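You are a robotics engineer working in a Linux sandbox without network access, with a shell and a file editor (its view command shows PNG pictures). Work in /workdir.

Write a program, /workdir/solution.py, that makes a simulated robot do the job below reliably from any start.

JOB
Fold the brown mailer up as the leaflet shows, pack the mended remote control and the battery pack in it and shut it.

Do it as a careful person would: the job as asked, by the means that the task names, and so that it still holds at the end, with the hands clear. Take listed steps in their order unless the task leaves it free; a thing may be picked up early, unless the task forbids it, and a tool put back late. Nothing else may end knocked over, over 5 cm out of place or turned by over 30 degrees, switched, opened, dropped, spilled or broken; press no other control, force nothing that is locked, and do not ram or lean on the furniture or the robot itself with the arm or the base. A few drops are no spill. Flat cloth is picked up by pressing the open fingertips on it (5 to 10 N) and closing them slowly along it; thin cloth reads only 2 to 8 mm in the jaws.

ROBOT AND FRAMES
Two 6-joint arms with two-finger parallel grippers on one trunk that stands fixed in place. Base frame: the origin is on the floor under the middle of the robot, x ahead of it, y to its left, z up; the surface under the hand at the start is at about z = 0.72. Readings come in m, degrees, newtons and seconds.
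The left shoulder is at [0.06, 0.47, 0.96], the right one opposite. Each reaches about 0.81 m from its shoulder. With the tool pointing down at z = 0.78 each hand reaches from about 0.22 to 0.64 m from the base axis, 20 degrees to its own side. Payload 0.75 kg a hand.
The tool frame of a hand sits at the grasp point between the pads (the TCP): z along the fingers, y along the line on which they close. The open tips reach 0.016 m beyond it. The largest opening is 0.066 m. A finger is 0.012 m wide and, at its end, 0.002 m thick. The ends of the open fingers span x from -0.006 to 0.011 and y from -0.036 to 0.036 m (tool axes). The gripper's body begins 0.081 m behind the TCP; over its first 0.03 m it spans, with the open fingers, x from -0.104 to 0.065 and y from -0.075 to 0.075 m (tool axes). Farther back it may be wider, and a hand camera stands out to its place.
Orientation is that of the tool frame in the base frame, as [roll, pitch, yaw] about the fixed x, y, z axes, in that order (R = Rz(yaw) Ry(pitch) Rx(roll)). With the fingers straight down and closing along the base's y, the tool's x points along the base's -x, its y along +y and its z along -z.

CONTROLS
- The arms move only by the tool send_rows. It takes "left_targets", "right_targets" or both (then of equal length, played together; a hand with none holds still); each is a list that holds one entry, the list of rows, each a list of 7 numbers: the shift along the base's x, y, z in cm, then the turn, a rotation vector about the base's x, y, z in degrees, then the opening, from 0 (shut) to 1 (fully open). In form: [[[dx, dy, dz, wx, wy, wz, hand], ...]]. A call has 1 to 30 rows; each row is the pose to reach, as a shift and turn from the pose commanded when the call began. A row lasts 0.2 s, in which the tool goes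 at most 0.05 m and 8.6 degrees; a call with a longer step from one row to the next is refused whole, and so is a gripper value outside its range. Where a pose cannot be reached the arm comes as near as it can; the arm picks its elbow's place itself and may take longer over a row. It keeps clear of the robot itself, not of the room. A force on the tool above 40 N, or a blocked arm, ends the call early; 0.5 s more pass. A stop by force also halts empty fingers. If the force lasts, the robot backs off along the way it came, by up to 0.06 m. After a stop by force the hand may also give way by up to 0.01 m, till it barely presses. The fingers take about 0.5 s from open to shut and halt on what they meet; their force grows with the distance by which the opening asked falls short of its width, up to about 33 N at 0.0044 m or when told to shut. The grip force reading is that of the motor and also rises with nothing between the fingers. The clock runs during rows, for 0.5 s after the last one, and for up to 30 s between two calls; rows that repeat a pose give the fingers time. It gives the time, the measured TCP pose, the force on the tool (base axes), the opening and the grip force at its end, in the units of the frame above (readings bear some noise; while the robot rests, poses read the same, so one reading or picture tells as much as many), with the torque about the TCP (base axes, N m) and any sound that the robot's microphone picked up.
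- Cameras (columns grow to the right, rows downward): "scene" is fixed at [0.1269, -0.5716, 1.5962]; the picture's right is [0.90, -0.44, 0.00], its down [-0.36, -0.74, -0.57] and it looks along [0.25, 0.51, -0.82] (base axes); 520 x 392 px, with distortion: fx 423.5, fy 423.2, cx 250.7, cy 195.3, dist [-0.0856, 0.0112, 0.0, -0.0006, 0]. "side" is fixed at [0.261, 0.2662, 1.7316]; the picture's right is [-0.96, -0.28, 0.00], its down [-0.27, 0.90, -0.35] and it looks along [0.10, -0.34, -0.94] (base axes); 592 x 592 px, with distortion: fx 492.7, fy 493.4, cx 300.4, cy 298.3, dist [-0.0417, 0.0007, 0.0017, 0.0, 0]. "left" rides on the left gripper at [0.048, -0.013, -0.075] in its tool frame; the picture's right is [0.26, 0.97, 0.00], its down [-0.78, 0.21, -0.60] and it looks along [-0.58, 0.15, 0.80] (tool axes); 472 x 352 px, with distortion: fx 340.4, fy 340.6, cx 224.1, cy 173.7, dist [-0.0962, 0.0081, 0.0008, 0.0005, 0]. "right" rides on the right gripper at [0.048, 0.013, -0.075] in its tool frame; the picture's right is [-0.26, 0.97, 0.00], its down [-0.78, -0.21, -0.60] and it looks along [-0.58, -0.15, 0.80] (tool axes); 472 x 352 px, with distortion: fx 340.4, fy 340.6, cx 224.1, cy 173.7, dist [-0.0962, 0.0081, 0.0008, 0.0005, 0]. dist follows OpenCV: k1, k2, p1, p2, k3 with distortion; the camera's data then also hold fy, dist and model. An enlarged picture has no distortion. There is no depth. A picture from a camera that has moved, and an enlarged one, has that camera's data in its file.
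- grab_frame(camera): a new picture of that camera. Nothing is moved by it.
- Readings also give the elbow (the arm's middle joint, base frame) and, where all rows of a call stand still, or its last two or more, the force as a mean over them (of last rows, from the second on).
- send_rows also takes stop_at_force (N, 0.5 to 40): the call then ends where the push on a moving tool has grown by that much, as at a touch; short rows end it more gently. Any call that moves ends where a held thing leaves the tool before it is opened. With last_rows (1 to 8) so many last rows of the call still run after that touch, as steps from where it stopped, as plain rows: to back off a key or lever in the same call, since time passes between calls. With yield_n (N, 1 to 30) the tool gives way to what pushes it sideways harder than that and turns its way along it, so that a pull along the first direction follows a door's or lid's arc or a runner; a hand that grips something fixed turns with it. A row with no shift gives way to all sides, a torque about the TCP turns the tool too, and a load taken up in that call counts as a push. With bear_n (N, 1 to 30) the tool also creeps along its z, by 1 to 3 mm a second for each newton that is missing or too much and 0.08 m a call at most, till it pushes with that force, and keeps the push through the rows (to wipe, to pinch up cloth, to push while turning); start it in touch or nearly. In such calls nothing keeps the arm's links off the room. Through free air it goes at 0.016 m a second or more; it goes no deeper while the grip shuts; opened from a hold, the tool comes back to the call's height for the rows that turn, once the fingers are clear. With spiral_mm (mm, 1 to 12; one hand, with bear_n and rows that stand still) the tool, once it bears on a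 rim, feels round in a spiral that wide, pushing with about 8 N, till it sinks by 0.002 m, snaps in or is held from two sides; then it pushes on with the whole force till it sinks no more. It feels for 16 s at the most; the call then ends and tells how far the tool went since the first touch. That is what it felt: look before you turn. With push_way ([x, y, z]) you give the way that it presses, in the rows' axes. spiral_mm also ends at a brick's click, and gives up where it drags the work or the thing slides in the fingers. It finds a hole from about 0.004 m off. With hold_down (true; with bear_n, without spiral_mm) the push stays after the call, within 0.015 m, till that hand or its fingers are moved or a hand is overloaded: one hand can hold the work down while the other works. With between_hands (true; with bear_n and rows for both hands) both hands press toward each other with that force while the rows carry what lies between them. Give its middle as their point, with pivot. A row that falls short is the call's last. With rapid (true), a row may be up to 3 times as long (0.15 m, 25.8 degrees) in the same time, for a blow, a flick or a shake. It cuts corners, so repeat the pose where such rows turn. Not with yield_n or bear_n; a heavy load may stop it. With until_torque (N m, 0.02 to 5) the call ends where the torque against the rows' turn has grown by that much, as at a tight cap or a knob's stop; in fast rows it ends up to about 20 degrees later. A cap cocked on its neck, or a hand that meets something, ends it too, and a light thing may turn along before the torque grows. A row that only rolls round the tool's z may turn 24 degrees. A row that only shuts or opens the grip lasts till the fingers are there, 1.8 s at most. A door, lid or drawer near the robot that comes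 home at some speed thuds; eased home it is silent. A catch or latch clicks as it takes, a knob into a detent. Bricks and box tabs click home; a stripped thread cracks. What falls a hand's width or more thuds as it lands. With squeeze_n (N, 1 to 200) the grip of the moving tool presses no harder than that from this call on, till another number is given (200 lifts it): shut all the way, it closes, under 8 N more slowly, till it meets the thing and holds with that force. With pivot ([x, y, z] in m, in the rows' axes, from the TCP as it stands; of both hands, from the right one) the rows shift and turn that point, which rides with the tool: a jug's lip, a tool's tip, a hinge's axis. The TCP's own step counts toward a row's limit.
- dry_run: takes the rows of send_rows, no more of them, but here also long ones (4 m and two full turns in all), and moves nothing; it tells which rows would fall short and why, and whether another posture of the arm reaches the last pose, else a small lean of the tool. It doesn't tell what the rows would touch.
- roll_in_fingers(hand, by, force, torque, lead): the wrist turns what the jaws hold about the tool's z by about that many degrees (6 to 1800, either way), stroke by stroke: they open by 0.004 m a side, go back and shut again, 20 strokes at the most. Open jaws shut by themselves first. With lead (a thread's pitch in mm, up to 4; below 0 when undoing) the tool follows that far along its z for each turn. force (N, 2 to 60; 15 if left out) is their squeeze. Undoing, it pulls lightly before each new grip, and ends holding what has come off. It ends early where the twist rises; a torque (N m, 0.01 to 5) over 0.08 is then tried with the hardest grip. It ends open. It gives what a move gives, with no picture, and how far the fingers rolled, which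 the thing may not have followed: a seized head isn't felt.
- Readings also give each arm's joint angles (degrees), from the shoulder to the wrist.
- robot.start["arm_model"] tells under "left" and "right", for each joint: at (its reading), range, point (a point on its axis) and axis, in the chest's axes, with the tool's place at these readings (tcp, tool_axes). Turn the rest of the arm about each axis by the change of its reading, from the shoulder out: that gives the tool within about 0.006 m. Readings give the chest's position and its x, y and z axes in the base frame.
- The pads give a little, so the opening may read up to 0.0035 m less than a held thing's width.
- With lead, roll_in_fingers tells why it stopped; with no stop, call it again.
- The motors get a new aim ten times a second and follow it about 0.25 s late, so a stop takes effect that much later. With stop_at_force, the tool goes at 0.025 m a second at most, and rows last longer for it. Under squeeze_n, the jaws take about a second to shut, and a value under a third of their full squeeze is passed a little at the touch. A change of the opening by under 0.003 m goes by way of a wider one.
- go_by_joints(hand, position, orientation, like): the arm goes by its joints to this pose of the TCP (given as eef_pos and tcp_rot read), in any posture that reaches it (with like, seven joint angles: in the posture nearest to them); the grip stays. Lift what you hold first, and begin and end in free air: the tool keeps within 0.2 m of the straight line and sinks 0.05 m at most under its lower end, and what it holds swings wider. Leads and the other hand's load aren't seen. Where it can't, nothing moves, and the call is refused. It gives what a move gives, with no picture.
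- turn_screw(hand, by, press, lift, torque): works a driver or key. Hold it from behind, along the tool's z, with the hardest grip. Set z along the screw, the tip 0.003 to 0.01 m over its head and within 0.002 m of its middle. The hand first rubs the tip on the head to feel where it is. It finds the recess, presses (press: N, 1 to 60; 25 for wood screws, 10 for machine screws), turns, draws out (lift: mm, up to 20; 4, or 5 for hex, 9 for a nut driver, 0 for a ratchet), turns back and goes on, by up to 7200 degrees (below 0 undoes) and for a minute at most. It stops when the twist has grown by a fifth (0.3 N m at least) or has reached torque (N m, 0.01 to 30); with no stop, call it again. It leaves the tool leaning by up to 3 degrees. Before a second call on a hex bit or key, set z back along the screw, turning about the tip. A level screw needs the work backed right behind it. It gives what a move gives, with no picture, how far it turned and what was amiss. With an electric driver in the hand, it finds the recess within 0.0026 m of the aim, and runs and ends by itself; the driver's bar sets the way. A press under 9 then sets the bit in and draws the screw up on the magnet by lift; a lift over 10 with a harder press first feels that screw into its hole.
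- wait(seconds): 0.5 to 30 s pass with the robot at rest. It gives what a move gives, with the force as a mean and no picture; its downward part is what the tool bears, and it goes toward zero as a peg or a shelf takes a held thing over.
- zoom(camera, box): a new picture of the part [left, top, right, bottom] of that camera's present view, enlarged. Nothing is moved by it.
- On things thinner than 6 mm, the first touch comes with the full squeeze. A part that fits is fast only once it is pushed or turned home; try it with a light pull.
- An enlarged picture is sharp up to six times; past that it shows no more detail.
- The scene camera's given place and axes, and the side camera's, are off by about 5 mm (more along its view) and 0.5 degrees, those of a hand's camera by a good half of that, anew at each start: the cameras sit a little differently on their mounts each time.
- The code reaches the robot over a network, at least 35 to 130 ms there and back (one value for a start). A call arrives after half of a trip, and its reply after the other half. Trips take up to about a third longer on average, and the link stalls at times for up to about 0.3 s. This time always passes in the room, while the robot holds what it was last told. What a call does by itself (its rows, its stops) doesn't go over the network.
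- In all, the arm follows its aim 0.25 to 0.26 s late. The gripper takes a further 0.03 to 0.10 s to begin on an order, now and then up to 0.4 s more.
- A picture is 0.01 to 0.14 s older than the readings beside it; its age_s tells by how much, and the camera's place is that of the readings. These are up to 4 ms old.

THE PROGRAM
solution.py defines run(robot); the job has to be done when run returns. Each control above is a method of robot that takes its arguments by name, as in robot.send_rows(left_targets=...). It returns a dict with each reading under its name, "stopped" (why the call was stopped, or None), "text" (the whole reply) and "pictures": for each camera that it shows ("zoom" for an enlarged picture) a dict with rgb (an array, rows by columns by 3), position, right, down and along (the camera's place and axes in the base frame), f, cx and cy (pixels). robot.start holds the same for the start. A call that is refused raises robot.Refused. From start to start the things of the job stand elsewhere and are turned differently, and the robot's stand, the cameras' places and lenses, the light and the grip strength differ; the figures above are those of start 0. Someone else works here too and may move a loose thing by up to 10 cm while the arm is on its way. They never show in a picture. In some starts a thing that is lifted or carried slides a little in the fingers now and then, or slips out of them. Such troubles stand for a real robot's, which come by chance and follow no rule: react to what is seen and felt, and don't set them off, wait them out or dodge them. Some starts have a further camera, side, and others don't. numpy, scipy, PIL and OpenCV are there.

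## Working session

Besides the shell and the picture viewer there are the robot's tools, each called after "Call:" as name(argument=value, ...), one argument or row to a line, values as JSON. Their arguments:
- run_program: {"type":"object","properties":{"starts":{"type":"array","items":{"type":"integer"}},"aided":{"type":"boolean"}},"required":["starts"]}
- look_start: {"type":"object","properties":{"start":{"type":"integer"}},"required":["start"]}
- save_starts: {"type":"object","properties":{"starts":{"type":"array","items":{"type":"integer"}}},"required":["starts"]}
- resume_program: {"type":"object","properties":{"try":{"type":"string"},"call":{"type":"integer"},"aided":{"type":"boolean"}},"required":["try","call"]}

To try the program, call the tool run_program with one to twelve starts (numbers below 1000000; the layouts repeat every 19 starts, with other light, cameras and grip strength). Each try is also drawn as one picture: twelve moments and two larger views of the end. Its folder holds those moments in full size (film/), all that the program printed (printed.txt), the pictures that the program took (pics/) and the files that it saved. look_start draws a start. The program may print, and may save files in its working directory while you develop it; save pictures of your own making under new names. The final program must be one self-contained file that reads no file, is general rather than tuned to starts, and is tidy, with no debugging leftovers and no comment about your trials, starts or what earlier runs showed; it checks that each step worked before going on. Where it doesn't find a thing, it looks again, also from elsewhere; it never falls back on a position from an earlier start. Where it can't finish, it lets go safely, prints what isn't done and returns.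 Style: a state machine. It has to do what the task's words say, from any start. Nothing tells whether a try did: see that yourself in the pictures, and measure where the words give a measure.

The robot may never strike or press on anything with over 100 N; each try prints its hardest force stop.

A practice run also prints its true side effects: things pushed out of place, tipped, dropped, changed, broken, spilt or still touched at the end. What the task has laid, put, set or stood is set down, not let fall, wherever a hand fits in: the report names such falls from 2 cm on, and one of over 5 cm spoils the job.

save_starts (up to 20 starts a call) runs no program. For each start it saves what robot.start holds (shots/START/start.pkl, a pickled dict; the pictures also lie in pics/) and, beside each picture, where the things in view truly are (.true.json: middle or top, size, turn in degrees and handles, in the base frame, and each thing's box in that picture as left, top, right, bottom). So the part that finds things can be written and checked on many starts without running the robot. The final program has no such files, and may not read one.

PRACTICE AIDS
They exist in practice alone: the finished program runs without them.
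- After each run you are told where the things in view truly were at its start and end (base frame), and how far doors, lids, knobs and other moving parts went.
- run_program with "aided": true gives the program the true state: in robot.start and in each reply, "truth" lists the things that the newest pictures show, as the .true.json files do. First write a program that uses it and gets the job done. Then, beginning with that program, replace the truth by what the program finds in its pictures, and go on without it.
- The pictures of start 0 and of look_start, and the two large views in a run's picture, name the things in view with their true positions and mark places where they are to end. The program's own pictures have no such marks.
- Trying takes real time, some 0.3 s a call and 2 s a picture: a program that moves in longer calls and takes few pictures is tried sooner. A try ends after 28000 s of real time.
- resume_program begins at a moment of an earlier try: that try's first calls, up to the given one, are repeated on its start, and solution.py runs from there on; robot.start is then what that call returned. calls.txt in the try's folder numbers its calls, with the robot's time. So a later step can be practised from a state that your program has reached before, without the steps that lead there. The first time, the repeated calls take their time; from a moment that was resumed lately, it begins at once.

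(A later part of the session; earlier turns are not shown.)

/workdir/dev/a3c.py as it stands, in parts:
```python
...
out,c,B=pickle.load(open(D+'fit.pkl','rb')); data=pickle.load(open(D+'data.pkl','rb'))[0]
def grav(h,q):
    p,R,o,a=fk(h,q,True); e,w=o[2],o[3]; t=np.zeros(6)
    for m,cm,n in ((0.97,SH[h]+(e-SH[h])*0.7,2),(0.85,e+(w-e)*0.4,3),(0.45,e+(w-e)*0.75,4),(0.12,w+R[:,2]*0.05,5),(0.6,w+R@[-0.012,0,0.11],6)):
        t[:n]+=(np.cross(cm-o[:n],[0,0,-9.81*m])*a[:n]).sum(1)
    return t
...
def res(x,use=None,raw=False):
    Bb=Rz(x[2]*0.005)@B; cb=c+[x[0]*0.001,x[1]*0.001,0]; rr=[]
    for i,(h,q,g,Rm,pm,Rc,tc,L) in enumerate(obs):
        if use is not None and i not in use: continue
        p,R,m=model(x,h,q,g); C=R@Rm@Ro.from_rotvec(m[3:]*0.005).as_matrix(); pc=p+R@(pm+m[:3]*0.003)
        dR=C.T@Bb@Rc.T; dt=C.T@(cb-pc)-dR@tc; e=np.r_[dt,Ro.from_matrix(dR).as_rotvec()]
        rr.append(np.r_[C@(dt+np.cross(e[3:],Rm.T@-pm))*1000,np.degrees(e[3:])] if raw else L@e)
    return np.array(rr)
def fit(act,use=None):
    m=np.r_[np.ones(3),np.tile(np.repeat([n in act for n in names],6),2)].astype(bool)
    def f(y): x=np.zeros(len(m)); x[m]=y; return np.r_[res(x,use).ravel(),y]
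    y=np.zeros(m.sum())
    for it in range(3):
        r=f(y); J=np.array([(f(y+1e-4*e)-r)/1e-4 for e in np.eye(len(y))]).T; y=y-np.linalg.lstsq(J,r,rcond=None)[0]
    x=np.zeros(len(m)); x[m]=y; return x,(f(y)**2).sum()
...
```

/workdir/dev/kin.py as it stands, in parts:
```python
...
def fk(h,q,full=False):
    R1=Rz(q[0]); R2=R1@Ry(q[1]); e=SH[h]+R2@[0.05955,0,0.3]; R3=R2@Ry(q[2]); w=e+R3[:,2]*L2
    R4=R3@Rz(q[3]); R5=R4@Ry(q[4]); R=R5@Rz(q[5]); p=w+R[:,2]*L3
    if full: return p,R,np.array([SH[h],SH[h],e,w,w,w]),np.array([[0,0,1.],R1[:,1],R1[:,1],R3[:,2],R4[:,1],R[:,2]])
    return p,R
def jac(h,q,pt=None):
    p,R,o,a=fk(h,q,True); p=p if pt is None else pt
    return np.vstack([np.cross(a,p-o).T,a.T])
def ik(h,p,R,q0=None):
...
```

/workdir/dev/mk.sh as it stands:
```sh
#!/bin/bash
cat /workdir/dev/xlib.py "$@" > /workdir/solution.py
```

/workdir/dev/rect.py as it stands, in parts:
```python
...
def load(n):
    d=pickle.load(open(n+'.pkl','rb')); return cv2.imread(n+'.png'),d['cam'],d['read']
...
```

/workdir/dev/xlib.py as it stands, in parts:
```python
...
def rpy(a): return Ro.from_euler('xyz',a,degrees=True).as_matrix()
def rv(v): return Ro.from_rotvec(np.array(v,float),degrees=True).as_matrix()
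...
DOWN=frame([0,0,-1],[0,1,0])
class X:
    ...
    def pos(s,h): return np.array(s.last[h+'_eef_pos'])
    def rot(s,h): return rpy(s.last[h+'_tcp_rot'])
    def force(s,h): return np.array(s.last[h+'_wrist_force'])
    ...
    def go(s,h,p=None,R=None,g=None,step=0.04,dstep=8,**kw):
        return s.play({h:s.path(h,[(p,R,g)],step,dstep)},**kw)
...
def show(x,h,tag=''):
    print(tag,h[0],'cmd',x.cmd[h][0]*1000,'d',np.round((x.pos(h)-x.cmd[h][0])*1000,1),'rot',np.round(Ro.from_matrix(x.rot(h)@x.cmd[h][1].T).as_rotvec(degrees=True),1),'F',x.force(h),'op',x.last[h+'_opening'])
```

```bash
cd /workdir; cat > dev/a4.py <<'E'
exec(open('/workdir/dev/a3c.py').read().split("if __name__")[0])
data=pickle.load(open('/workdir/runs/006_start0/data.pkl','rb'))
for H in ('right','left'):
    rows=[d for d in data if d[0]==H]; M=[]
    for a,b in zip(rows[::2],rows[1::2]):
        T=a[1]; qs=[ik(H,np.array(r[H+'_eef_pos']),rpy(r[H+'_tcp_rot']),T) for r in (a[4],a[5],b[4],b[5])]
        mid=np.degrees((qs[0]+qs[2])/2-T); dl=np.degrees(qs[2]-qs[0])/2*a[2]
        g=grav(H,T); M.append(np.r_[mid,dl,g])
        if H=='right': print(a[3],np.round(mid,2),np.round(dl,2),np.round(g[1:],1),'creep',np.round(np.abs(np.degrees(qs[1]-qs[0])).max(),2))
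    M=np.array(M)
    for j in range(6):
        g=M[:,12+j]; o=[]
        for y,A in ((M[:,j],np.c_[np.ones(len(g)),g]),(M[:,6+j],np.c_[np.ones(len(g)),np.abs(g)])):
            k=np.linalg.lstsq(A,y,rcond=1e-6)[0]; o+=[np.round(k,3),'mean %.2f sd %.2f res %.2f'%(y.mean(),y.std(),(y-A@k).std())]
        print(H,j,*o)
E
python3 dev/a4.py
```

```text
8 [-0.14  0.54  0.44  0.11  0.13 -0.22] [0.31 0.53 0.55 0.27 0.   0.4 ] [ 3.4  3.5 -0.1  0.2  0. ] creep 0.25
2 [ 0.02  0.95  0.31 -0.41  0.35  0.39] [0.32 0.69 0.31 0.2  0.17 0.05] [ 6.6  3.7 -0.   0.3  0. ] creep 0.76
2 [ 0.06  0.98  0.29 -0.19 -0.16 -0.03] [0.25 0.57 0.39 0.41 0.16 0.44] [ 6.1  3.3 -0.3 -0.1  0. ] creep 0.39
8 [ 0.03  1.87 -0.17 -0.29  0.43  0.24] [0.37 0.71 0.45 0.18 0.27 0.22] [11.6  4.  -0.4 -0.   0. ] creep 0.0
2 [ 0.02  0.95  0.31 -0.33 -0.05  0.17] [ 0.31  0.4   0.76  0.31 -0.05  0.16] [ 6.7  2.9 -0.3 -0.2  0. ] creep 0.0
2 [ 0.07  1.51  0.46 -0.13  0.13  0.04] [ 0.15  1.11  0.1   0.   -0.02  0.63] [11.5  4.3 -0.2  0.4 -0. ] creep 0.0
8 [ 0.04  0.6   0.55 -0.15  0.06  0.1 ] [ 0.38  0.51  0.32  0.09 -0.05  0.3 ] [ 4.8  3.7 -0.1  0.3  0. ] creep 0.0
2 [ 0.05  1.5   0.46 -0.13  0.14 -0.06] [0.16 0.89 0.22 0.1  0.41 0.48] [11.2  4.4  0.   0.3  0. ] creep 0.0
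2 [ 0.07  1.1   0.72 -0.09 -0.2  -0.04] [0.31 0.5  0.63 0.26 0.03 0.46] [ 8.1  3.9 -0.1  0.2  0. ] creep 0.0
8 [-0.04  1.23  0.63 -0.04  0.27 -0.07] [ 0.36  1.01  0.09 -0.11  0.17  0.48] [10.4  4.2 -0.1  0.3  0. ] creep 0.0
2 [-0.03  0.45  0.77 -0.27 -0.24  0.14] [ 0.3   0.48  0.44 -0.01  0.2   0.56] [ 7.3  2.7 -0.3 -0.3  0. ] creep 0.0
2 [-0.03  1.29  0.24  0.4   0.26 -0.44] [0.09 0.69 0.46 0.23 0.16 0.54] [9.8 3.8 0.2 0.2 0. ] creep 0.0
right 0 [0.01 0.  ] mean 0.01 sd 0.06 res 0.06 [0.278 0.   ] mean 0.28 sd 0.09 res 0.09
right 1 [-0.026  0.136] mean 1.08 sd 0.41 res 0.19 [0.183 0.06 ] mean 0.67 sd 0.21 res 0.14
right 2 [ 0.682 -0.072] mean 0.42 sd 0.24 res 0.24 [ 1.288 -0.242] mean 0.39 sd 0.19 res 0.15
right 3 [-0.009  0.828] mean -0.13 sd 0.21 res 0.17 [0.092 0.399] mean 0.16 sd 0.14 res 0.14
right 4 [0.028 0.528] mean 0.09 sd 0.21 res 0.18 [ 0.141 -0.086] mean 0.12 sd 0.13 res 0.13
right 5 [-0.082  4.82 ] mean 0.02 sd 0.21 res 0.20 [ 0.509 -5.313] mean 0.39 sd 0.17 res 0.15
left 0 [-0.031  0.   ] mean -0.03 sd 0.09 res 0.09 [0.227 0.   ] mean 0.23 sd 0.09 res 0.09
left 1 [0.157 0.105] mean 0.87 sd 0.23 res 0.11 [0.137 0.072] mean 0.62 sd 0.17 res 0.10
left 2 [0.297 0.05 ] mean 0.46 sd 0.19 res 0.19 [ 0.988 -0.137] mean 0.53 sd 0.22 res 0.21
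left 3 [-0.059  0.951] mean 0.14 sd 0.24 res 0.20 [0.154 0.119] mean 0.18 sd 0.18 res 0.18
left 4 [-0.039  0.453] mean -0.05 sd 0.18 res 0.16 [ 0.225 -0.551] mean 0.14 sd 0.22 res 0.20
left 5 [-0.098 -3.603] mean -0.02 sd 0.20 res 0.19 [ 0.387 -6.734] mean 0.24 sd 0.25 res 0.23
```

```bash
cd /workdir; cat > dev/e5.py <<'E'
def run(robot):
    x=X(robot); data=[]; h='right'
    def rec(tag): data.append((tag,x.cmd[h][0].copy(),x.cmd[h][1].copy(),{a:b for a,b in x.last.items() if a not in('pictures','truth')}))
    R=rv([20,0,0])@DOWN
    p=np.array([0.38,-0.22,0.85]); x.last=robot.go_by_joints(hand=h,position=list(p),orientation=[180,0,180]); x.cmd[h]=[p,DOWN,1]
    x.go(h,p,R,0); q=ik(h,p,R)
    for s in (1,-1):
        qq=q+s*np.radians(3); x.go(h,*fk(h,qq),step=0.02,dstep=2); 
        for w in (0,0.5,0.5,1,2,5):
            if w: x.last=robot.wait(seconds=w)
            print(s,w,np.round(np.degrees(ik(h,x.pos(h),x.rot(h),q)-qq),2),x.force(h))
    p=np.array([0.38,-0.22,0.75]); x.go(h,p,R); rec('free')
    for z in (0.745,0.74,0.735,0.73):
        p[2]=z; x.go(h,p,R); rec('down'); show(x,h)
    q=ik(h,p,R)
    for j,a in enumerate((0.8,0.6,0.6,2,1.2,3)):
        for s in (1,-1,0):
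            qq=q.copy(); qq[j]+=np.radians(a*s); x.go(h,*fk(h,qq)); rec(j)
    x.go(h,p+[0,0,0.05],R)
    pickle.dump(data,open('data.pkl','wb'))
E
dev/mk.sh dev/kin.py dev/e5.py
```

```text
(no output)
```

Call:
run_program(
  starts=[0],
  aided=true,
)

```text
start 0: the program ran to its end; ended at 52 s after 38 calls; force stops 0; side effects: none; picture: runs/007_start0/film.png
truly, at the start (base frame, m): brown mailer middle [0.339, 0.045, 0.721], turned -97.0 degrees; mended remote control middle [0.27, -0.321, 0.728], turned -86.0 degrees; brown mailer inside top [0.343, 0.044, 0.723], turned -97.0 degrees; battery pack middle [0.475, -0.362, 0.728], turned -88.0 degrees; brown mailer back wall middle [0.428, 0.034, 0.721], turned to -0.0 degrees (shut 90.0, open 0.0); brown mailer front wall middle [0.25, 0.055, 0.721], turned to 0.0 degrees (shut 90.0, open 0.0); brown mailer left outer wall middle [0.354, 0.173, 0.721], turned to -0.0 degrees (shut 90.0, open 0.0); brown mailer right outer wall middle [0.324, -0.083, 0.721], turned to -0.0 degrees (shut 90.0, open 0.0); brown mailer left back ear middle [0.441, 0.155, 0.721], turned to 0.0 degrees (shut 90.0, open 0.0); brown mailer right back ear middle [0.412, -0.086, 0.721], turned to 0.0 degrees (shut 90.0, open 0.0); brown mailer left front ear middle [0.265, 0.175, 0.721], turned to -0.0 degrees (shut 90.0, open 0.0); brown mailer left wall top middle [0.358, 0.206, 0.721], turned to 0.0 degrees (shut 90.0, open 0.0); brown mailer right front ear middle [0.237, -0.065, 0.721], turned to -0.0 degrees (shut 90.0, open 0.0); brown mailer lid middle [0.515, 0.024, 0.721], turned to -0.0 degrees (shut 90.0, open 0.0); brown mailer right wall top middle [0.32, -0.117, 0.721], turned to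 0.0 degrees (shut 90.0, open 0.0); brown mailer right inner wall middle [0.316, -0.15, 0.721], turned to 0.0 degrees (shut 90.0, open 0.0)
truly, at the end (base frame, m): brown mailer middle [0.339, 0.045, 0.721], turned -97.0 degrees; mended remote control middle [0.27, -0.321, 0.728], turned -86.0 degrees; brown mailer inside top [0.343, 0.044, 0.723], turned -97.0 degrees; battery pack middle [0.475, -0.362, 0.728], turned -88.0 degrees; brown mailer right inner wall middle [0.316, -0.15, 0.721], turned to 0.0 degrees (shut 90.0, open 0.0); brown mailer right wall top middle [0.32, -0.117, 0.721], turned to 0.0 degrees (shut 90.0, open 0.0); brown mailer right back ear middle [0.412, -0.086, 0.721], turned to 0.0 degrees (shut 90.0, open 0.0); brown mailer right outer wall middle [0.324, -0.083, 0.721], turned to -0.0 degrees (shut 90.0, open 0.0); brown mailer right lid wing middle [0.503, -0.085, 0.721], turned to 0.0 degrees (shut 90.0, open 0.0); brown mailer right front ear middle [0.237, -0.065, 0.721], turned to -0.0 degrees (shut 90.0, open 0.0); brown mailer back wall middle [0.428, 0.034, 0.721], turned to -0.0 degrees (shut 90.0, open 0.0); brown mailer front wall middle [0.25, 0.055, 0.721], turned to 0.0 degrees (shut 90.0, open 0.0); brown mailer left outer wall middle [0.354, 0.173, 0.721], turned to -0.0 degrees (shut 90.0, open 0.0); brown mailer left back ear middle [0.441, 0.155, 0.721], turned to 0.0 degrees (shut 90.0, open 0.0); brown mailer left front ear middle [0.265, 0.175, 0.721], turned to -0.0 degrees (shut 90.0, open 0.0); brown mailer left wall top middle [0.358, 0.206, 0.721], turned to 0.0 degrees (shut 90.0, open 0.0)
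truly, parts that move: brown mailer back wall turns from 90 (shut) to 0 (open) degrees: -0 at the start, -0 to -0 on the way, -0 at the end; brown mailer front wall turns from 90 (shut) to 0 (open) degrees: 0 at the start, 0 to 0 on the way, 0 at the end; brown mailer left outer wall turns from 90 (shut) to 0 (open) degrees: -0 at the start, -0 to -0 on the way, -0 at the end; brown mailer right outer wall turns from 90 (shut) to 0 (open) degrees: -0 at the start, -0 to -0 on the way, -0 at the end; brown mailer left back ear turns from 90 (shut) to 0 (open) degrees: 0 at the start, 0 to 0 on the way, 0 at the end; brown mailer right back ear turns from 90 (shut) to 0 (open) degrees: 0 at the start, 0 to 0 on the way, 0 at the end; brown mailer left front ear turns from 90 (shut) to 0 (open) degrees: -0 at the start, -0 to -0 on the way, -0 at the end; brown mailer left wall top turns from 90 (shut) to 0 (open) degrees: 0 at the start, 0 to 0 on the way, 0 at the end
1 0 [-0.31  0.37 -0.07 -0.23 -0.24 -0.46] [0.1 0.3 1.6]
1 0.5 [-0.31  0.4  -0.04 -0.17 -0.19 -0.48] [-0.6  0.3  1.3]
1 0.5 [-0.32  0.38  0.02 -0.15 -0.23 -0.52] [-0.1 -0.2  0.9]
1 1 [-0.32  0.42  0.03 -0.1  -0.17 -0.55] [0.5 0.  0.6]
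1 2 [-0.31  0.37  0.13 -0.07 -0.23 -0.58] [ 0.3 -0.9  1.5]
1 5 [-0.27  0.46  0.19 -0.1  -0.25 -0.54] [ 0.3 -0.6  0.6]
-1 0 [ 0.45  1.68  0.73 -0.39  0.34  0.59] [ 0.1  1.1 -1.9]
-1 0.5 [ 0.47  1.65  0.79 -0.3   0.07  0.55] [ 0.1  0.6 -2.2]
-1 0.5 [ 0.46  1.64  0.72 -0.34  0.15  0.58] [ 0.9  0.4 -1.6]
-1 1 [ 0.46  1.59  0.73 -0.38  0.09  0.6 ] [ 1.   0.7 -2.3]
-1 2 [ 0.38  1.53  0.65 -0.29  0.14  0.45] [ 0.6  0.7 -1.8]
-1 5 [ 0.37  1.44  0.59 -0.4   0.09  0.5 ] [ 1.   0.9 -1.3]
 r cmd [ 380. -220.  745.] d [-2.6 -4.  -3.2] rot [-0.4  1.  -0.4] F [-0.9 -0.4  1.3] op 0.0
 r cmd [ 380. -220.  740.] d [-2.6 -3.5 -3.2] rot [-0.3  0.9 -0.4] F [ 0.7 -1.   1.3] op 0.0
 r cmd [ 380. -220.  735.] d [-3.3 -3.8  0. ] rot [-0.3  0.8  0.1] F [-6.6 -7.6 13.8] op 0.0
 r cmd [ 380. -220.  730.] d [-3.1 -3.8  4.8] rot [0.1 0.9 0.1] F [-11.5 -13.2  29.2] op 0.0
```

```bash
cd /workdir; cat > dev/a5.py <<'E'
exec(open('/workdir/dev/a3c.py').read().split("if __name__")[0])
data=pickle.load(open('/workdir/runs/007_start0/data.pkl','rb')); h='right'; E=[];T=[]
for tag,p,R,r in data:
    q=ik(h,np.array(r[h+'_eef_pos']),rpy(r[h+'_tcp_rot'])); e=q-ik(h,p,R); t=jac(h,q).T@np.r_[r[h+'_wrist_force'],r[h+'_ft_torque']]
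    print(tag,np.round(np.degrees(e),2),np.round(t,2),r[h+'_wrist_force'],r[h+'_ft_torque'],r[h+'_eef_pos']); E.append(e);T.append(t)
E=np.array(E);T=np.array(T)
for j in range(6): k=np.polyfit(E[:,j],T[:,j],1); print(j,k,np.corrcoef(E[:,j],T[:,j])[0,1])
E
python3 dev/a5.py
```

```text
free [-0.42  0.19  0.11 -0.37  0.44  0.36] [-0.44 -0.49 -0.16 -0.04 -0.04  0.  ] [0.4, -1.1, 1.4] [0.01, 0.04, 0.01] [0.3789, -0.2236, 0.7481]
down [-0.38  0.33  0.22 -0.35  0.47  0.49] [ 0.08 -0.28  0.21  0.01  0.21  0.02] [-0.9, -0.4, 1.3] [0.0, 0.03, -0.01] [0.3774, -0.224, 0.7418]
down [-0.34  0.34  0.26 -0.08  0.34  0.26] [-0.48 -0.5  -0.25 -0.06 -0.12  0.  ] [0.7, -1.0, 1.3] [-0.04, 0.03, 0.01] [0.3774, -0.2235, 0.7368]
down [-0.34 -0.24  0.45 -0.62  0.7   0.35] [-0.79 -3.24  1.77 -0.34  1.31  0.02] [-6.6, -7.6, 13.8] [-0.13, 0.04, -0.01] [0.3767, -0.2238, 0.735]
down [-0.56 -0.98  0.61 -0.59  1.35  0.33] [-1.4  -7.7   2.12 -0.36  2.38  0.09] [-11.5, -13.2, 29.2] [-0.15, 0.11, -0.05] [0.3769, -0.2238, 0.7348]
0 [-1.4  -1.04  0.84  0.11  1.08 -0.46] [-1.63 -7.62  0.42 -0.31  1.73 -0.06] [-6.6, -10.9, 26.4] [-0.08, 0.36, 0.2] [0.3768, -0.2239, 0.7348]
0 [ 0.2  -1.04  0.84  0.11  1.08 -0.46] [ 0.73 -5.98  1.16  0.01  2.21 -0.06] [-9.9, -5.7, 21.8] [0.01, 0.11, 0.1] [0.3768, -0.2239, 0.7348]
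0 [-0.6  -1.04  0.84  0.11  1.08 -0.46] [-1.22 -7.54  0.56 -0.13  1.91  0.03] [-7.5, -10.0, 26.3] [-0.01, 0.36, 0.1] [0.3768, -0.2239, 0.7348]
1 [-0.56 -1.65  0.81 -0.15  1.08 -0.17] [-0.39 -8.4   1.53 -0.12  2.65  0.02] [-12.0, -10.7, 30.5] [-0.01, 0.18, 0.05] [0.3768, -0.2239, 0.7348]
1 [-0.5  -0.45  0.76 -0.42  1.08  0.13] [-0.24 -5.38  1.67 -0.19  1.98 -0.  ] [-9.3, -8.1, 20.7] [-0.04, 0.1, 0.04] [0.3768, -0.2238, 0.7348]
1 [-0.62 -1.    0.74  0.    1.22 -0.33] [-0.83 -7.66  2.03 -0.29  2.5   0.03] [-11.9, -11.9, 28.9] [-0.1, 0.12, 0.01] [0.3769, -0.2238, 0.7348]
2 [-0.54 -1.02  0.11 -0.49  1.21  0.21] [-0.77 -7.78  0.19 -0.14  1.82 -0.11] [-7.6, -8.9, 26.2] [0.03, 0.17, 0.18] [0.3768, -0.2239, 0.7348]
2 [-0.53 -1.01  1.27 -0.51  1.22  0.24] [-0.15 -6.07  3.   -0.31  2.76  0.04] [-13.3, -10.8, 25.2] [-0.06, 0.11, 0.0] [0.3769, -0.2238, 0.7348]
2 [-0.64 -1.    0.76  0.01  1.22 -0.35] [-0.28 -8.08  1.19 -0.14  2.56 -0.04] [-10.7, -9.7, 29.1] [-0.04, 0.31, 0.16] [0.3769, -0.2239, 0.7348]
3 [-0.74 -0.96  0.75 -1.51  1.32  0.1 ] [-1.62 -7.23  3.47 -0.86  2.66 -0.15] [-13.8, -16.3, 29.7] [-0.17, -0.04, 0.15] [0.377, -0.2238, 0.7348]
3 [-0.28 -1.06  0.57  0.47  1.1   0.22] [-0.48 -7.85  0.11  0.3   2.11  0.22] [-7.8, -7.4, 26.7] [0.06, 0.5, -0.06] [0.3769, -0.2235, 0.7349]
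3 [-0.56 -0.96  0.61 -0.36  1.31 -0.64] [-1.16 -7.64  1.56 -0.49  2.33 -0.16] [-9.9, -12.2, 28.2] [-0.07, 0.27, 0.27] [0.377, -0.2235, 0.7348]
4 [-0.75 -0.92  0.61  0.27  0.35 -0.69] [-1.28 -6.52  0.35 -0.22  1.28 -0.02] [-6.3, -9.0, 22.1] [-0.09, -0.02, 0.02] [0.377, -0.2236, 0.7349]
4 [-0.58 -0.97  0.71  0.02  2.35 -0.43] [-0.75 -8.6   2.34 -0.35  3.23 -0.02] [-13.0, -13.2, 33.1] [-0.07, 0.57, 0.23] [0.3771, -0.2235, 0.7347]
4 [-0.5  -1.04  0.79 -0.13  0.97 -0.16] [-0.62 -7.6   1.4  -0.14  2.25  0.05] [-10.7, -10.2, 27.6] [-0.08, 0.1, -0.02] [0.377, -0.2235, 0.7348]
5 [-0.47 -1.02  0.73 -0.29  1.   -0.11] [-0.05 -7.56  1.47 -0.11  2.55 -0.03] [-11.3, -9.3, 27.6] [0.03, 0.2, 0.11] [0.3771, -0.2234, 0.7348]
5 [-0.51 -1.    0.72  0.23  1.06 -0.14] [-0.42 -7.64  1.2  -0.06  2.36  0.07] [-10.3, -9.4, 27.6] [-0.09, 0.26, 0.02] [0.3772, -0.2228, 0.735]
5 [-0.48 -0.99  0.63 -0.31  1.13 -0.46] [-0.38 -5.96  1.96 -0.38  2.33 -0.14] [-10.1, -9.8, 23.2] [0.02, 0.24, 0.24] [0.3773, -0.2231, 0.7349]
0 [89.8631  0.1937] 0.7385695604125314
1 [280.8702  -2.2789] 0.9460533390954461
2 [130.3463  -0.1839] 0.6183719352600129
3 [22.4521 -0.1216] 0.71646298512727
4 [100.3025   0.1143] 0.8282638571364053
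5 [5.3511 0.0002] 0.39307972909445604
```

```bash
cd /workdir; mkdir -p src; cat > src/a_base.py <<'E'
import numpy as np
import cv2
from scipy.spatial.transform import Rotation

TABLE = 0.72
HANDS = ("left", "right")
X, Y, Z = np.eye(3)


class Trouble(Exception):
    """A step did not work out."""


# ---------------------------------------------------------------- geometry

def unit(v):
    v = np.asarray(v, float)
    return v / np.linalg.norm(v)


def spin(vector):
    """Rotation matrix of a rotation vector in radians."""
    return cv2.Rodrigues(np.asarray(vector, float))[0]


def turn(axis, degrees):
    return spin(np.asarray(axis, float) * np.radians(degrees))


def log_turn(R):
    return Rotation.from_matrix(R).as_rotvec()


def tool_axes(along, closing):
    """Tool frame with the fingers along one direction, closing along another."""
    z = unit(along)
    y = unit(closing - z * np.dot(closing, z))
    return np.column_stack([np.cross(y, z), y, z])


def rot_z(a):
    c, s = np.cos(a), np.sin(a)
    return np.array([[c, -s, 0], [s, c, 0], [0, 0, 1.0]])


def rot_y(a):
    c, s = np.cos(a), np.sin(a)
    return np.array([[c, 0, s], [0, 1.0, 0], [-s, 0, c]])


def wrap(a):
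    return (a + np.pi) % (2 * np.pi) - np.pi


DOWN = tool_axes(-Z, Y)


# ---------------------------------------------------------------- the arms

UPPER_ARM = np.array([0.05955, 0.0, 0.3])
FOREARM, HAND_LENGTH = 0.3, 0.1997
TIP = np.array([0.0025, 0.0, 0.016])        # middle of the fingertips, from the TCP
FULL_OPENING = 0.066
JOINT_LOW = np.radians([-175, -104, 2, -175, -105, -175])
JOINT_HIGH = np.radians([175, 70, 178, 175, 126, 175])
STIFFNESS = np.array([80.0, 280.0, 160.0, 25.0, 60.0, 10.0])        # N m per radian
SAG = np.radians([0, 0.125, 0.115, 0.85, 0.5, 0])                    # per N m of weight
SLACK = np.radians([0.28, 0.17, 0.42, 0.17, 0.15, 0.35])             # friction band
SLACK_PER_LOAD = np.radians([0, 0.062, 0, 0, 0, 0])


class Arm:
    """One arm: its kinematics, their calibration and its friction."""

    def __init__(self, name, reply):
        self.name = name
        self.side = 1 if name == "left" else -1
        self.signs = np.array([-1, 1, 1, -1, 1, -1]) if name == "left" else np.ones(6)
        self.shoulder = np.array([0.06, 0.47 * self.side, 0.96])
        self.offsets, self.stand, self.mount = np.zeros((3, 6))
        self.leaning = np.zeros(6)      # which way each joint last moved
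        self.trim = np.zeros(6)         # correction learnt from the readings
        self.push = np.zeros(3)
        self.grip = 1.0
        self.read(reply)
        self.goal = self.q.copy()
        self.aim = self.chain(self.q)[:2]

    def read(self, reply):
        name = self.name
        rough = np.radians(reply[name + "_joint angles"])[[0, 1, 3, 4, 5, 6]] * self.signs
        self.tcp = np.array(reply[name + "_eef_pos"], float)
        self.axes = Rotation.from_euler("xyz", reply[name + "_tcp_rot"], degrees=True).as_matrix()
        fine = self.solve(self.tcp, self.axes, rough)
        self.q = fine if fine is not None and np.abs(fine - rough).max() < 0.02 else rough
        self.opening = reply[name + "_opening"]
        self.force = np.array(reply[name + "_wrist_force"], float)

    def chain(self, q):
        """TCP, tool axes, and a point and the axis of each joint."""
        waist = rot_z(q[0])
        upper = waist @ rot_y(q[1])
        fore = upper @ rot_y(q[2])
        rolled = fore @ rot_z(q[3])
        R = rolled @ rot_y(q[4]) @ rot_z(q[5])
        elbow = self.shoulder + upper @ UPPER_ARM
        wrist = elbow + fore[:, 2] * FOREARM
        points = np.array([self.shoulder, self.shoulder, elbow, wrist, wrist, wrist])
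        axes = np.array([Z, waist[:, 1], waist[:, 1], fore[:, 2], rolled[:, 1], R[:, 2]])
        return wrist + R[:, 2] * HAND_LENGTH, R, points, axes

    def solve(self, tcp, R, near=None):
        """Joint angles for a TCP pose, or None where it is out of reach."""
        w = tcp - R[:, 2] * HAND_LENGTH - self.shoulder
        upper, kink = np.linalg.norm(UPPER_ARM), np.arctan2(UPPER_ARM[0], UPPER_ARM[2])
        c = (w @ w - upper ** 2 - FOREARM ** 2) / (2 * upper * FOREARM)
        if abs(c) > 1:
            return None
        bend = np.arccos(c)
        lift = np.arctan2(np.hypot(w[0], w[1]), w[2]) - np.arctan2(FOREARM * np.sin(bend), upper + FOREARM * c)
        waist = np.arctan2(w[1], w[0])
        M = (rot_z(waist) @ rot_y(lift + bend)).T @ R
        q = np.array([waist, lift - kink, bend + kink, np.arctan2(M[1, 2], M[0, 2]),
                      np.arccos(np.clip(M[2, 2], -1, 1)), np.arctan2(M[2, 1], -M[2, 0])])
        if near is not None:
            other = np.r_[q[:3], wrap(q[3] + np.pi), -q[4], wrap(q[5] + np.pi)]
            if np.abs(other - near).sum() < np.abs(q - near).sum():
                return other
        return q

    def pose(self, q=None):
        """True place of the fingertips and true tool axes."""
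        tcp, R = self.chain((self.q if q is None else q) + self.offsets)[:2]
        tilt = spin(self.stand[3:])
        return self.shoulder + self.stand[:3] + tilt @ (tcp + R @ TIP - self.shoulder), tilt @ R

    def joints_for(self, tip, R):
        """Readings at which the fingertips truly have this pose, or None."""
        tilt = spin(self.stand[3:]).T
        q = self.solve(self.shoulder + tilt @ (tip - R @ TIP - self.shoulder - self.stand[:3]), tilt @ R)
        return None if q is None else q - self.offsets

    def room(self, tip, R):
        """Degrees left to the nearest joint limit or to the stretched wrist."""
        q = self.joints_for(tip, R)
        if q is None:
            return -90.0
        return np.degrees(min((q - JOINT_LOW).min(), (JOINT_HIGH - q).min(), q[4] - 0.1, q[2] - 0.35))

    def weight(self, q):
        """Torque of the arm's own weight on each joint."""
        _, R, points, axes = self.chain(q)
        elbow, wrist = points[2], points[3]
        torque = np.zeros(6)
        for mass, centre, n in ((0.97, 0.3 * self.shoulder + 0.7 * elbow, 2), (0.85, 0.6 * elbow + 0.4 * wrist, 3),
                                (0.45, 0.25 * elbow + 0.75 * wrist, 4), (0.72, wrist + R @ [-0.01, 0, 0.1], 6)):
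            arm = centre - points[:n]
            torque[:n] += 9.81 * mass * (arm[:, 0] * axes[:n, 1] - arm[:, 1] * axes[:n, 0])
        return torque

    def jacobian(self, q):
        tcp, R, points, axes = self.chain(q)
        return np.cross(axes, tcp + R @ TIP - points).T

    def command(self, q, push):
        """TCP pose to ask for, so that the arm comes to rest at q and pushes with this force."""
        load = self.weight(q)
        self.leaning = np.clip(self.leaning + (q - self.goal) / np.radians(0.15), -1, 1)
        self.goal, self.push = q, push
        self.slack = SLACK + SLACK_PER_LOAD * np.abs(load)
        return self.chain(q - SAG * load + self.slack * self.leaning + self.trim
                          + self.jacobian(q).T @ push / STIFFNESS)[:2]

    def miss(self):
        """Where the fingertips are, from where they were to go."""
        return self.pose()[0] - self.pose(self.goal)[0]

    def correct(self):
        """Trim the command by what the joints fell short."""
        short = self.goal - self.q
        wrong = np.abs(short) > np.radians([0.07, 0.07, 0.08, 0.25, 0.2, 0.5])
        back = wrong & (short * self.leaning < 0)
        self.leaning = np.where(back, np.sign(short), self.leaning)
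        self.trim += np.where(wrong, short, 0) - 0.6 * back * self.slack * np.sign(short)
        self.trim = np.clip(self.trim, -0.025, 0.025)


class Way:
    """Rows for one hand, built piece by piece from where it was last sent."""

    def __init__(self, arm):
        self.arm = arm
        self.q, self.grip, self.push = arm.goal, arm.grip, arm.push
        self.tip, self.R = arm.pose(arm.goal)
        self.rows = []

    def add(self, q):
        if q is None or (q < JOINT_LOW).any() or (q > JOINT_HIGH).any() or np.abs(q - self.q).max() > 0.7:
            raise Trouble("the %s arm cannot reach there" % self.arm.name)
        self.rows.append((q, self.grip, self.push))
        self.q = q

    def to(self, tip=None, R=None, grip=None, push=None, step=0.025, degrees=6.0):
        """Go straight to a pose of the fingertips."""
        tip = self.tip if tip is None else np.asarray(tip, float)
        R = self.R if R is None else R
        start, end = self.push, self.push if push is None else np.asarray(push, float)
        self.grip = self.grip if grip is None else grip
        about = log_turn(R @ self.R.T)
        n = int(max(np.linalg.norm(tip - self.tip) / step, np.degrees(np.linalg.norm(about)) / degrees) + 0.999) or 1
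        for s in np.arange(1, n + 1) / n:
            self.push = start + (end - start) * s
            self.add(self.arm.joints_for(self.tip + (tip - self.tip) * s, spin(about * s) @ self.R))
        self.tip, self.R = tip, R
        return self

    def by(self, shift, **more):
        return self.to(self.tip + shift, **more)

    def stay(self, rows=1):
        for _ in range(rows):
            self.add(self.q)
        return self

    def swing(self, tip, R, grip=None):
        """Go to a pose through free air, the fingertips straight, the wrist by its joints."""
        tip = np.asarray(tip, float)
        first, last = self.q, self.arm.joints_for(tip, R)
        if last is None:
            raise Trouble("the %s arm cannot reach there" % self.arm.name)
        self.grip = self.grip if grip is None else grip
        n = int(max(np.linalg.norm(tip - self.tip) / 0.06, np.abs(last - first).max() / 0.24) + 2)
        for s in np.arange(1, n + 1) / n:
            s = 0.5 * s + 0.25 * (1 - np.cos(np.pi * s))
            q = first + (last - first) * s
            for _ in range(3):
                error = self.tip + (tip - self.tip) * s - self.arm.pose(q)[0]
                q[:3] += np.linalg.lstsq(self.arm.jacobian(q)[:, :3], error, rcond=1e-2)[0]
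            self.add(q)
        self.tip, self.R = tip, R
        return self


class Body:
    """Both arms, and the calls that move them."""

    def __init__(self, robot):
        self.robot = robot
        self.arms = {name: Arm(name, robot.start) for name in HANDS}
        self.left, self.right = self.arms["left"], self.arms["right"]
        self.reply = robot.start
        self.clicks = 0

    def take(self, reply):
        self.reply = reply
        for arm in self.arms.values():
            arm.read(reply)
        self.clicks += reply["text"].lower().count("click")

    def place(self, arm, tip, R):
        """Go by the joints; after it the commanded pose is known exactly."""
        q = arm.joints_for(np.asarray(tip, float), R)
        tcp, R = arm.chain(q)[:2]
        like = np.insert(np.degrees(q * arm.signs), 2, 0.0)
        self.take(self.robot.go_by_joints(hand=arm.name, position=tcp.tolist(), like=like.tolist(),
                                          orientation=Rotation.from_matrix(R).as_euler("xyz", degrees=True).tolist()))
        arm.aim, arm.goal = (tcp, R), arm.q.copy()

    def play(self, *ways, **options):
        """Send the rows of one or two hands; tell whether they ran to their end."""
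        count = max(len(way.rows) for way in ways)
        for way in ways:
            way.stay(count - len(way.rows))
        for first in range(0, count, 30):
            targets, aims, long_rows = {}, {}, False
            for way in ways:
                arm, rows = way.arm, []
                before = arm.aim
                for q, grip, push in way.rows[first:first + 30]:
                    tcp, R = arm.command(q, push)
                    rows.append([*((tcp - arm.aim[0]) * 100), *np.degrees(log_turn(R @ arm.aim[1].T)), grip])
                    long_rows |= np.linalg.norm(tcp - before[0]) > 0.049
                    long_rows |= np.linalg.norm(log_turn(R @ before[1].T)) > 0.148
                    before, arm.grip = (tcp, R), grip
                targets[arm.name + "_targets"] = [np.array(rows).tolist()]
                aims[arm] = before
            if long_rows:
                targets["rapid"] = True
            self.take(self.robot.send_rows(**targets, **options))
            for arm, aim in aims.items():
                arm.aim = aim
            if self.reply["stopped"]:
                print("stopped:", self.reply["stopped"])
                for arm in self.arms.values():
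                    if arm in aims:
                        arm.aim, arm.goal, arm.push = (arm.tcp, arm.axes), arm.q.copy(), np.zeros(3)
                        arm.leaning, arm.trim = np.zeros((2, 6))
                return False
        return True

    def settle(self, *arms, within=0.001, tries=3):
        """Bring hands that stand in free air closely to where they were sent."""
        for _ in range(tries):
            off = [arm for arm in arms if np.linalg.norm(arm.miss()) > within]
            if not off:
                return
            for arm in off:
                arm.correct()
            self.play(*[Way(arm).stay() for arm in off])

    def go(self, *ways, within=0.0015):
        """Play rows that end in free air, and settle there."""
        for way in ways:
            way.arm.trim *= 0.5
        if not self.play(*ways):
            raise Trouble("a hand met something on its way")
        self.settle(*[way.arm for way in ways], within=within)
E
cat > dev/x2.py <<'E'

import pickle, time
from PIL import Image
np.set_printoptions(precision=1,suppress=True,linewidth=170)
class Dev:
    def __init__(s,body):
        s.b=body; s.r=body.robot; s.T={}; s.upd(s.r.start); s.k=0
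    def upd(s,r):
        for t in r.get('truth',[]) or []: s.T[t['name'].replace('brown mailer ','')]=t
    def save(s,name,p):
        s.k+=1; name='v%02d_%s'%(s.k,name)
        Image.fromarray(p['rgb']).save(name+'.png')
        pickle.dump({'cam':{k:v for k,v in p.items() if k!='rgb'},'T':s.T,'read':{k:v for k,v in s.b.reply.items() if k not in('pictures',)}},open(name+'.pkl','wb'))
    def grab(s,cam,name=''):
        r=s.r.grab_frame(camera=cam); s.upd(r); p=r['pictures'][cam]; s.save(name,p); return p
    def zoom(s,cam,P,half,name=''):
        c=CAMS[cam]
        d=np.array(P)-c['position']; z=d@c['along']
        x,y=d@c['right']/z,d@c['down']/z; k=1+c['dist'][0]*(x*x+y*y)
        u=c['cx']+c['f']*x*k; v=c['cy']+c['f']*y*k; w=half*c['f']/z
        H,W=c['shape']; hh=w*H/W
        r=s.r.zoom(camera=cam,box=[int(max(0,u-w)),int(max(0,v-hh)),int(min(W,u+w)),int(min(H,v+hh))]); s.upd(r); p=r['pictures']['zoom']
        s.save(name,p); return p
    def angles(s):
        ab=lambda k:''.join(w[0] for w in k.split())
        m=s.T['brown mailer']
        return ' '.join(ab(k)+'=%.0f'%t['now'] for k,t in sorted(s.T.items()) if 'now' in t and abs(t['now'])>0.5)+' | %s %s t%s'%(m['centre'],m['yaw'],m['tilt'])
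    def box(s):
        m=s.T['brown mailer']; c=np.array(m['centre']); c[2]=0.72
        return c,turn(Z,m['yaw'])
    def st(s,arm,tag=''):
        c,B=s.box(); print(tag,arm.name[0],'tip',B.T@(arm.pose()[0]-c)*1000,'miss',B.T@arm.miss()*1000,'F',B.T@arm.force,'op %.1f'%(arm.opening*1000))
CAMS={}
def setup(robot):
    for k,p in robot.start['pictures'].items(): CAMS[k]=dict(p,shape=p['rgb'].shape[:2])
    b=Body(robot); return b,Dev(b)
E
python3 - <<'E'
exec(open('/workdir/dev/a3c.py').read().split("if __name__")[0])
x,cost=fit(['off','mount','base']); r=res(x,raw=True); print(cost,np.sqrt((r**2).mean(0)),x[:3])
P=x[3:].reshape(2,-1,6); o={}
for i,h in enumerate(('right','left')): o[h]=[list(map(float,np.round(v,5))) for v in (P[i,0]*0.03,P[i,7]*np.repeat([0.003,0.01],3),P[i,1]*np.repeat([0.003,0.005],3))]
open('/workdir/dev/cal0.py','w').write('CAL0=%r\ndef cal0(b):\n    for h,a in b.arms.items(): a.offsets,a.stand,a.mount=map(np.array,CAL0[h])\n'%o); print(o)
E
cat > dev/mk.sh <<'E'
#!/bin/bash
cd /workdir; cat src/a_base.py dev/x2.py dev/cal0.py "$@" > solution.py
E
cat > dev/e6.py <<'E'
def run(robot):
    b,d=setup(robot); cal0(b); L,Rr=b.left,b.right; c,B=d.box()
    W=lambda x,y,z: c+B@np.array([x,y,z])/1000
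    b.place(L,[0.35,0.08,0.92],DOWN); b.place(Rr,[0.35,-0.3,0.92],DOWN)
    RL=B@turn(Y,-20)@tool_axes(-Z,-Y)
    RR=B@turn(Y,45)@tool_axes(-Z,-X); low=RR@[0,0.034,0]
    b.play(Way(L).swing(W(-30,0,20),RL),Way(Rr).swing(W(230,0,20)+low,RR)); d.st(L); d.st(Rr)
    for i in range(3): L.correct(); Rr.correct(); b.play(Way(L).stay(),Way(Rr).stay()); d.st(L); d.st(Rr)
    b.play(Way(L).to(W(-30,0,3),step=0.008).to(push=-10*Z)); d.st(L,'press')
    for z in (5,2,0,-2):
        b.play(Way(Rr).to(W(230,0,z)+low,step=0.008)); d.st(Rr,z)
    print('low',B.T@low*1000)
    b.play(Way(Rr).to(W(230,0,1)+low)); d.st(Rr,'up'); d.grab('right')
    for x,z in ((225,1),(221,1),(219,1),(219,5),(218,10),(212,15),(200,20)):
        b.play(Way(Rr).to(W(x,0,z)+low,step=0.004)); d.st(Rr,(x,z)); d.grab('right'); print(d.angles())
    d.zoom('side',W(100,0,30),0.2)
E
dev/mk.sh dev/e6.py
```

```text
113.02650432897997 [0.2665 0.43   0.4107 0.1256 0.0933 0.0511] [0.3686 0.2865 0.3748]
{'right': [[-0.00499, 0.00428, 0.00296, 0.00844, -0.01452, -0.00649], [-0.0027, 5e-05, 0.00134, 0.00377, -0.00235, -0.00055], [0.00165, 0.00043, 0.00041, -0.00617, -0.00014, -0.0004]], 'left': [[-0.02201, 0.0028, -0.00053, 0.07062, -0.01118, -0.09817], [-0.00062, -0.00262, 0.00064, 0.0058, -0.00218, -0.00245], [0.00237, 0.00062, -0.00347, -0.00318, 0.0014, -0.00251]]}
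```

Call:
run_program(
  starts=[0],
  aided=true,
)

```text
start 0: the program ran to its end; ended at 22 s after 28 calls; force stops 0; side effects: post box is still touched; post box right inner is still touched; picture: runs/008_start0/film.png
truly, at the start (base frame, m): brown mailer middle [0.339, 0.045, 0.721], turned -97.0 degrees; mended remote control middle [0.27, -0.321, 0.728], turned -86.0 degrees; brown mailer inside top [0.343, 0.044, 0.723], turned -97.0 degrees; battery pack middle [0.475, -0.362, 0.728], turned -88.0 degrees; brown mailer back wall middle [0.428, 0.034, 0.721], turned to -0.0 degrees (shut 90.0, open 0.0); brown mailer front wall middle [0.25, 0.055, 0.721], turned to 0.0 degrees (shut 90.0, open 0.0); brown mailer left outer wall middle [0.354, 0.173, 0.721], turned to -0.0 degrees (shut 90.0, open 0.0); brown mailer right outer wall middle [0.324, -0.083, 0.721], turned to -0.0 degrees (shut 90.0, open 0.0); brown mailer left back ear middle [0.441, 0.155, 0.721], turned to 0.0 degrees (shut 90.0, open 0.0); brown mailer right back ear middle [0.412, -0.086, 0.721], turned to 0.0 degrees (shut 90.0, open 0.0); brown mailer left front ear middle [0.265, 0.175, 0.721], turned to -0.0 degrees (shut 90.0, open 0.0); brown mailer left wall top middle [0.358, 0.206, 0.721], turned to 0.0 degrees (shut 90.0, open 0.0); brown mailer right front ear middle [0.237, -0.065, 0.721], turned to -0.0 degrees (shut 90.0, open 0.0); brown mailer lid middle [0.515, 0.024, 0.721], turned to -0.0 degrees (shut 90.0, open 0.0); brown mailer right wall top middle [0.32, -0.117, 0.721], turned to 0.0 degrees (shut 90.0, open 0.0); brown mailer right inner wall middle [0.316, -0.15, 0.721], turned to 0.0 degrees (shut 90.0, open 0.0)
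truly, at the end (base frame, m): brown mailer middle [0.343, 0.048, 0.721], turned -96.0 degrees; mended remote control middle [0.27, -0.321, 0.728], turned -86.0 degrees; brown mailer inside top [0.347, 0.047, 0.723], turned -96.0 degrees; battery pack middle [0.475, -0.362, 0.728], turned -88.0 degrees; brown mailer right inner wall middle [0.321, -0.147, 0.725], turned to 3.1 degrees (shut 90.0, open 0.0); brown mailer right wall top middle [0.324, -0.114, 0.722], turned to 2.7 degrees (shut 90.0, open 0.0); brown mailer right outer wall middle [0.328, -0.08, 0.721], turned to -0.0 degrees (shut 90.0, open 0.0); brown mailer front wall middle [0.254, 0.058, 0.722], turned to 0.1 degrees (shut 90.0, open 0.0); brown mailer left outer wall middle [0.357, 0.176, 0.722], turned to 0.4 degrees (shut 90.0, open 0.0); brown mailer back wall middle [0.432, 0.038, 0.721], turned to 0.0 degrees (shut 90.0, open 0.0); brown mailer left front ear middle [0.268, 0.178, 0.722], turned to 0.2 degrees (shut 90.0, open 0.0); brown mailer left back ear middle [0.444, 0.158, 0.722], turned to 0.2 degrees (shut 90.0, open 0.0); brown mailer left wall top middle [0.361, 0.21, 0.722], turned to -0.0 degrees (shut 90.0, open 0.0); brown mailer right back ear middle [0.417, -0.082, 0.722], turned to 0.0 degrees (shut 90.0, open 0.0); brown mailer right front ear middle [0.241, -0.063, 0.722], turned to 0.0 degrees (shut 90.0, open 0.0); brown mailer left inner wall middle [0.364, 0.243, 0.722], turned to -0.0 degrees (shut 90.0, open 0.0)
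truly, parts that move: brown mailer back wall turns from 90 (shut) to 0 (open) degrees: -0 at the start, -0 to -0 on the way, 0 at the end; brown mailer front wall turns from 90 (shut) to 0 (open) degrees: 0 at the start, 0 to 0.1 on the way, 0.1 at the end; brown mailer left outer wall turns from 90 (shut) to 0 (open) degrees: -0 at the start, -0 to 0.4 on the way, 0.4 at the end; brown mailer right outer wall turns from 90 (shut) to 0 (open) degrees: -0 at the start, -0 to 0.9 on the way, -0 at the end; brown mailer left back ear turns from 90 (shut) to 0 (open) degrees: 0 at the start, 0 to 0.2 on the way, 0.2 at the end; brown mailer right back ear turns from 90 (shut) to 0 (open) degrees: 0 at the start, 0 to 0 on the way, 0 at the end; brown mailer left front ear turns from 90 (shut) to 0 (open) degrees: -0 at the start, -0 to 0.2 on the way, 0.2 at the end; brown mailer left wall top turns from 90 (shut) to 0 (open) degrees: 0 at the start, 0 to 0 on the way, -0 at the end
 l tip [-32.1  -0.3  18.8] miss [-2.1 -0.3 -1.2] F [0.9 2.1 1.2] op 66.2
 r tip [207.   -1.3  42.9] miss [ 1.  -1.3 -1.2] F [0.2 1.3 1.2] op 66.2
 l tip [-30.   -0.4  19. ] miss [-0.  -0.4 -1. ] F [-3.4 -2.9  1.5] op 66.2
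 r tip [206.7   0.7  43.4] miss [ 0.8  0.7 -0.7] F [-1.2  1.8 -2.4] op 66.2
 l tip [-29.2  -0.6  19.5] miss [ 0.8 -0.6 -0.5] F [-0.4  0.2 -2.8] op 66.2
 r tip [206.8  -0.1  42.9] miss [ 0.9 -0.1 -1.2] F [-0.3 -0.8 -2.1] op 66.2
 l tip [-28.6  -0.9  19.9] miss [ 1.4 -0.9 -0.1] F [ 2.6  3.  -1.5] op 66.2
 r tip [206.8  -0.4  43.1] miss [ 0.8 -0.4 -0.9] F [ 0.4 -0.2 -2.7] op 66.2
press l tip [-28.8  -1.9   4. ] miss [ 1.2 -1.9  1. ] F [-3.7 -3.3 16.2] op 65.8
5 r tip [206.5  -1.2  28.5] miss [ 0.5 -1.2 -0.6] F [ 1.5 -1.5  3.6] op 66.2
2 r tip [206.4  -1.9  25.7] miss [ 0.4 -1.9 -0.4] F [ 3.2 -1.4  4.5] op 66.2
0 r tip [206.4  -1.7  25.5] miss [ 0.4 -1.7  1.5] F [10.1 -5.9 14.4] op 65.6
-2 r tip [206.4  -1.6  25.4] miss [ 0.5 -1.6  3.4] F [12.3 -6.5 18.7] op 65.7
low [-24.   0.  24.]
up r tip [206.4  -1.6  25.5] miss [ 0.4 -1.6  0.5] F [ 1.4 -1.2  0.1] op 65.5
(225, 1) r tip [201.3   1.   26.2] miss [1.3 1.1 1.2] F [ 4.7 -2.   4.4] op 66.2
 | [0.339, 0.044, 0.721] -97.0 t0
(221, 1) r tip [201.3   1.2  25.3] miss [5.4 1.3 0.3] F [13.7 -4.6 17.2] op 65.9
 | [0.339, 0.044, 0.721] -97.0 t0
(219, 1) r tip [201.2   1.4  25.3] miss [7.2 1.5 0.3] F [15.9 -6.3 18.3] op 66.0
 | [0.339, 0.044, 0.721] -97.0 t0
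(219, 5) r tip [201.1   1.1  25.2] miss [ 7.1  1.2 -3.8] F [ 4.2 -0.1 -2.3] op 66.1
 | [0.339, 0.044, 0.721] -97.0 t0
(218, 10) r tip [200.6   0.8  27.1] miss [ 7.7  1.  -6.9] F [ 5.3  1.9 -4.8] op 66.1
row=1 | [0.339, 0.044, 0.721] -97.0 t0
(212, 15) r tip [200.3   1.4  30. ] miss [13.3  1.5 -9. ] F [ 9.9 -2.2 -2.8] op 66.1
riw=1 row=1 rwt=1 | [0.339, 0.044, 0.721] -97.0 t0
(200, 20) r tip [195.4   6.   30.9] miss [ 20.4   6.1 -13.1] F [15.3 -1.1 -2.9] op 66.1
riw=3 rwt=3 | [0.343, 0.048, 0.721] -96.0 t0
```

```bash
cd /workdir; sed -i 's/^    def angles(s):/    def angles(s):\n        s.upd(s.b.reply)/' dev/x2.py; cat > dev/e7.py <<'E'
def run(robot):
    b,d=setup(robot); cal0(b); L,Rr=b.left,b.right; c,B=d.box()
    W=lambda x,y,z: c+B@np.array([x,y,z])/1000
    b.place(L,[0.35,0.08,0.92],DOWN); b.place(Rr,[0.35,-0.3,0.92],DOWN)
    RL=B@turn(Y,-25)@tool_axes(-Z,-Y)
    RR=B@turn(Y,40)@tool_axes(-Z,-X); low=RR@[0,0.033,0]
    b.go(Way(L).swing(W(-40,60,20),RL),Way(Rr).swing(W(154,84,20)+low,RR))
    b.play(Way(L).to(W(-40,60,3),step=0.008).to(push=-12*Z)); d.st(L,'press')
    b.go(Way(Rr).to(W(154,84,2.5)+low,step=0.008),within=0.0005); d.st(Rr)
    print('low',B.T@low*1000)
    def arc(a,r=54.3): a=np.radians(a); return W(95+r*np.cos(a),84,1.5+r*np.sin(a))+low
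    def rad(a): a=np.radians(a); return B@[np.cos(a),0,np.sin(a)]
    b.play(Way(Rr).to(arc(0),step=0.002).to(push=-3*rad(0))); d.st(Rr,0); d.grab('right')
    for a in (5,10,20,30,45,60):
        b.play(Way(Rr).to(arc(a),push=-3*rad(a),step=0.004)); d.st(Rr,a); print(d.angles())
    d.grab('right'); print(d.angles())
    def rel(p):
        b.play(Way(Rr).to(p,push=0*Z)); print('released',d.angles()); d.grab('right'); print(d.angles()); b.take(robot.wait(seconds=5)); print('5 s',d.angles())
    rel(arc(60,70))
    for top in (90,120,145):
        b.go(Way(Rr).to(arc(30,75)).to(W(165,84,6)+low).to(W(138,84,5)+low,step=0.008))
        w=Way(Rr)
        for a in range(15,top-3,10): w.to(arc(a,44))
        w.to(arc(top-3,44)); b.play(w); d.st(Rr,top); d.grab('right'); print(top,d.angles())
        w=Way(Rr)
        for a in range(top-10,15,-10): w.to(arc(a,44))
        b.play(w); rel(W(160,84,20)+low)
E
dev/mk.sh dev/e7.py
```

```text
(no output)
```

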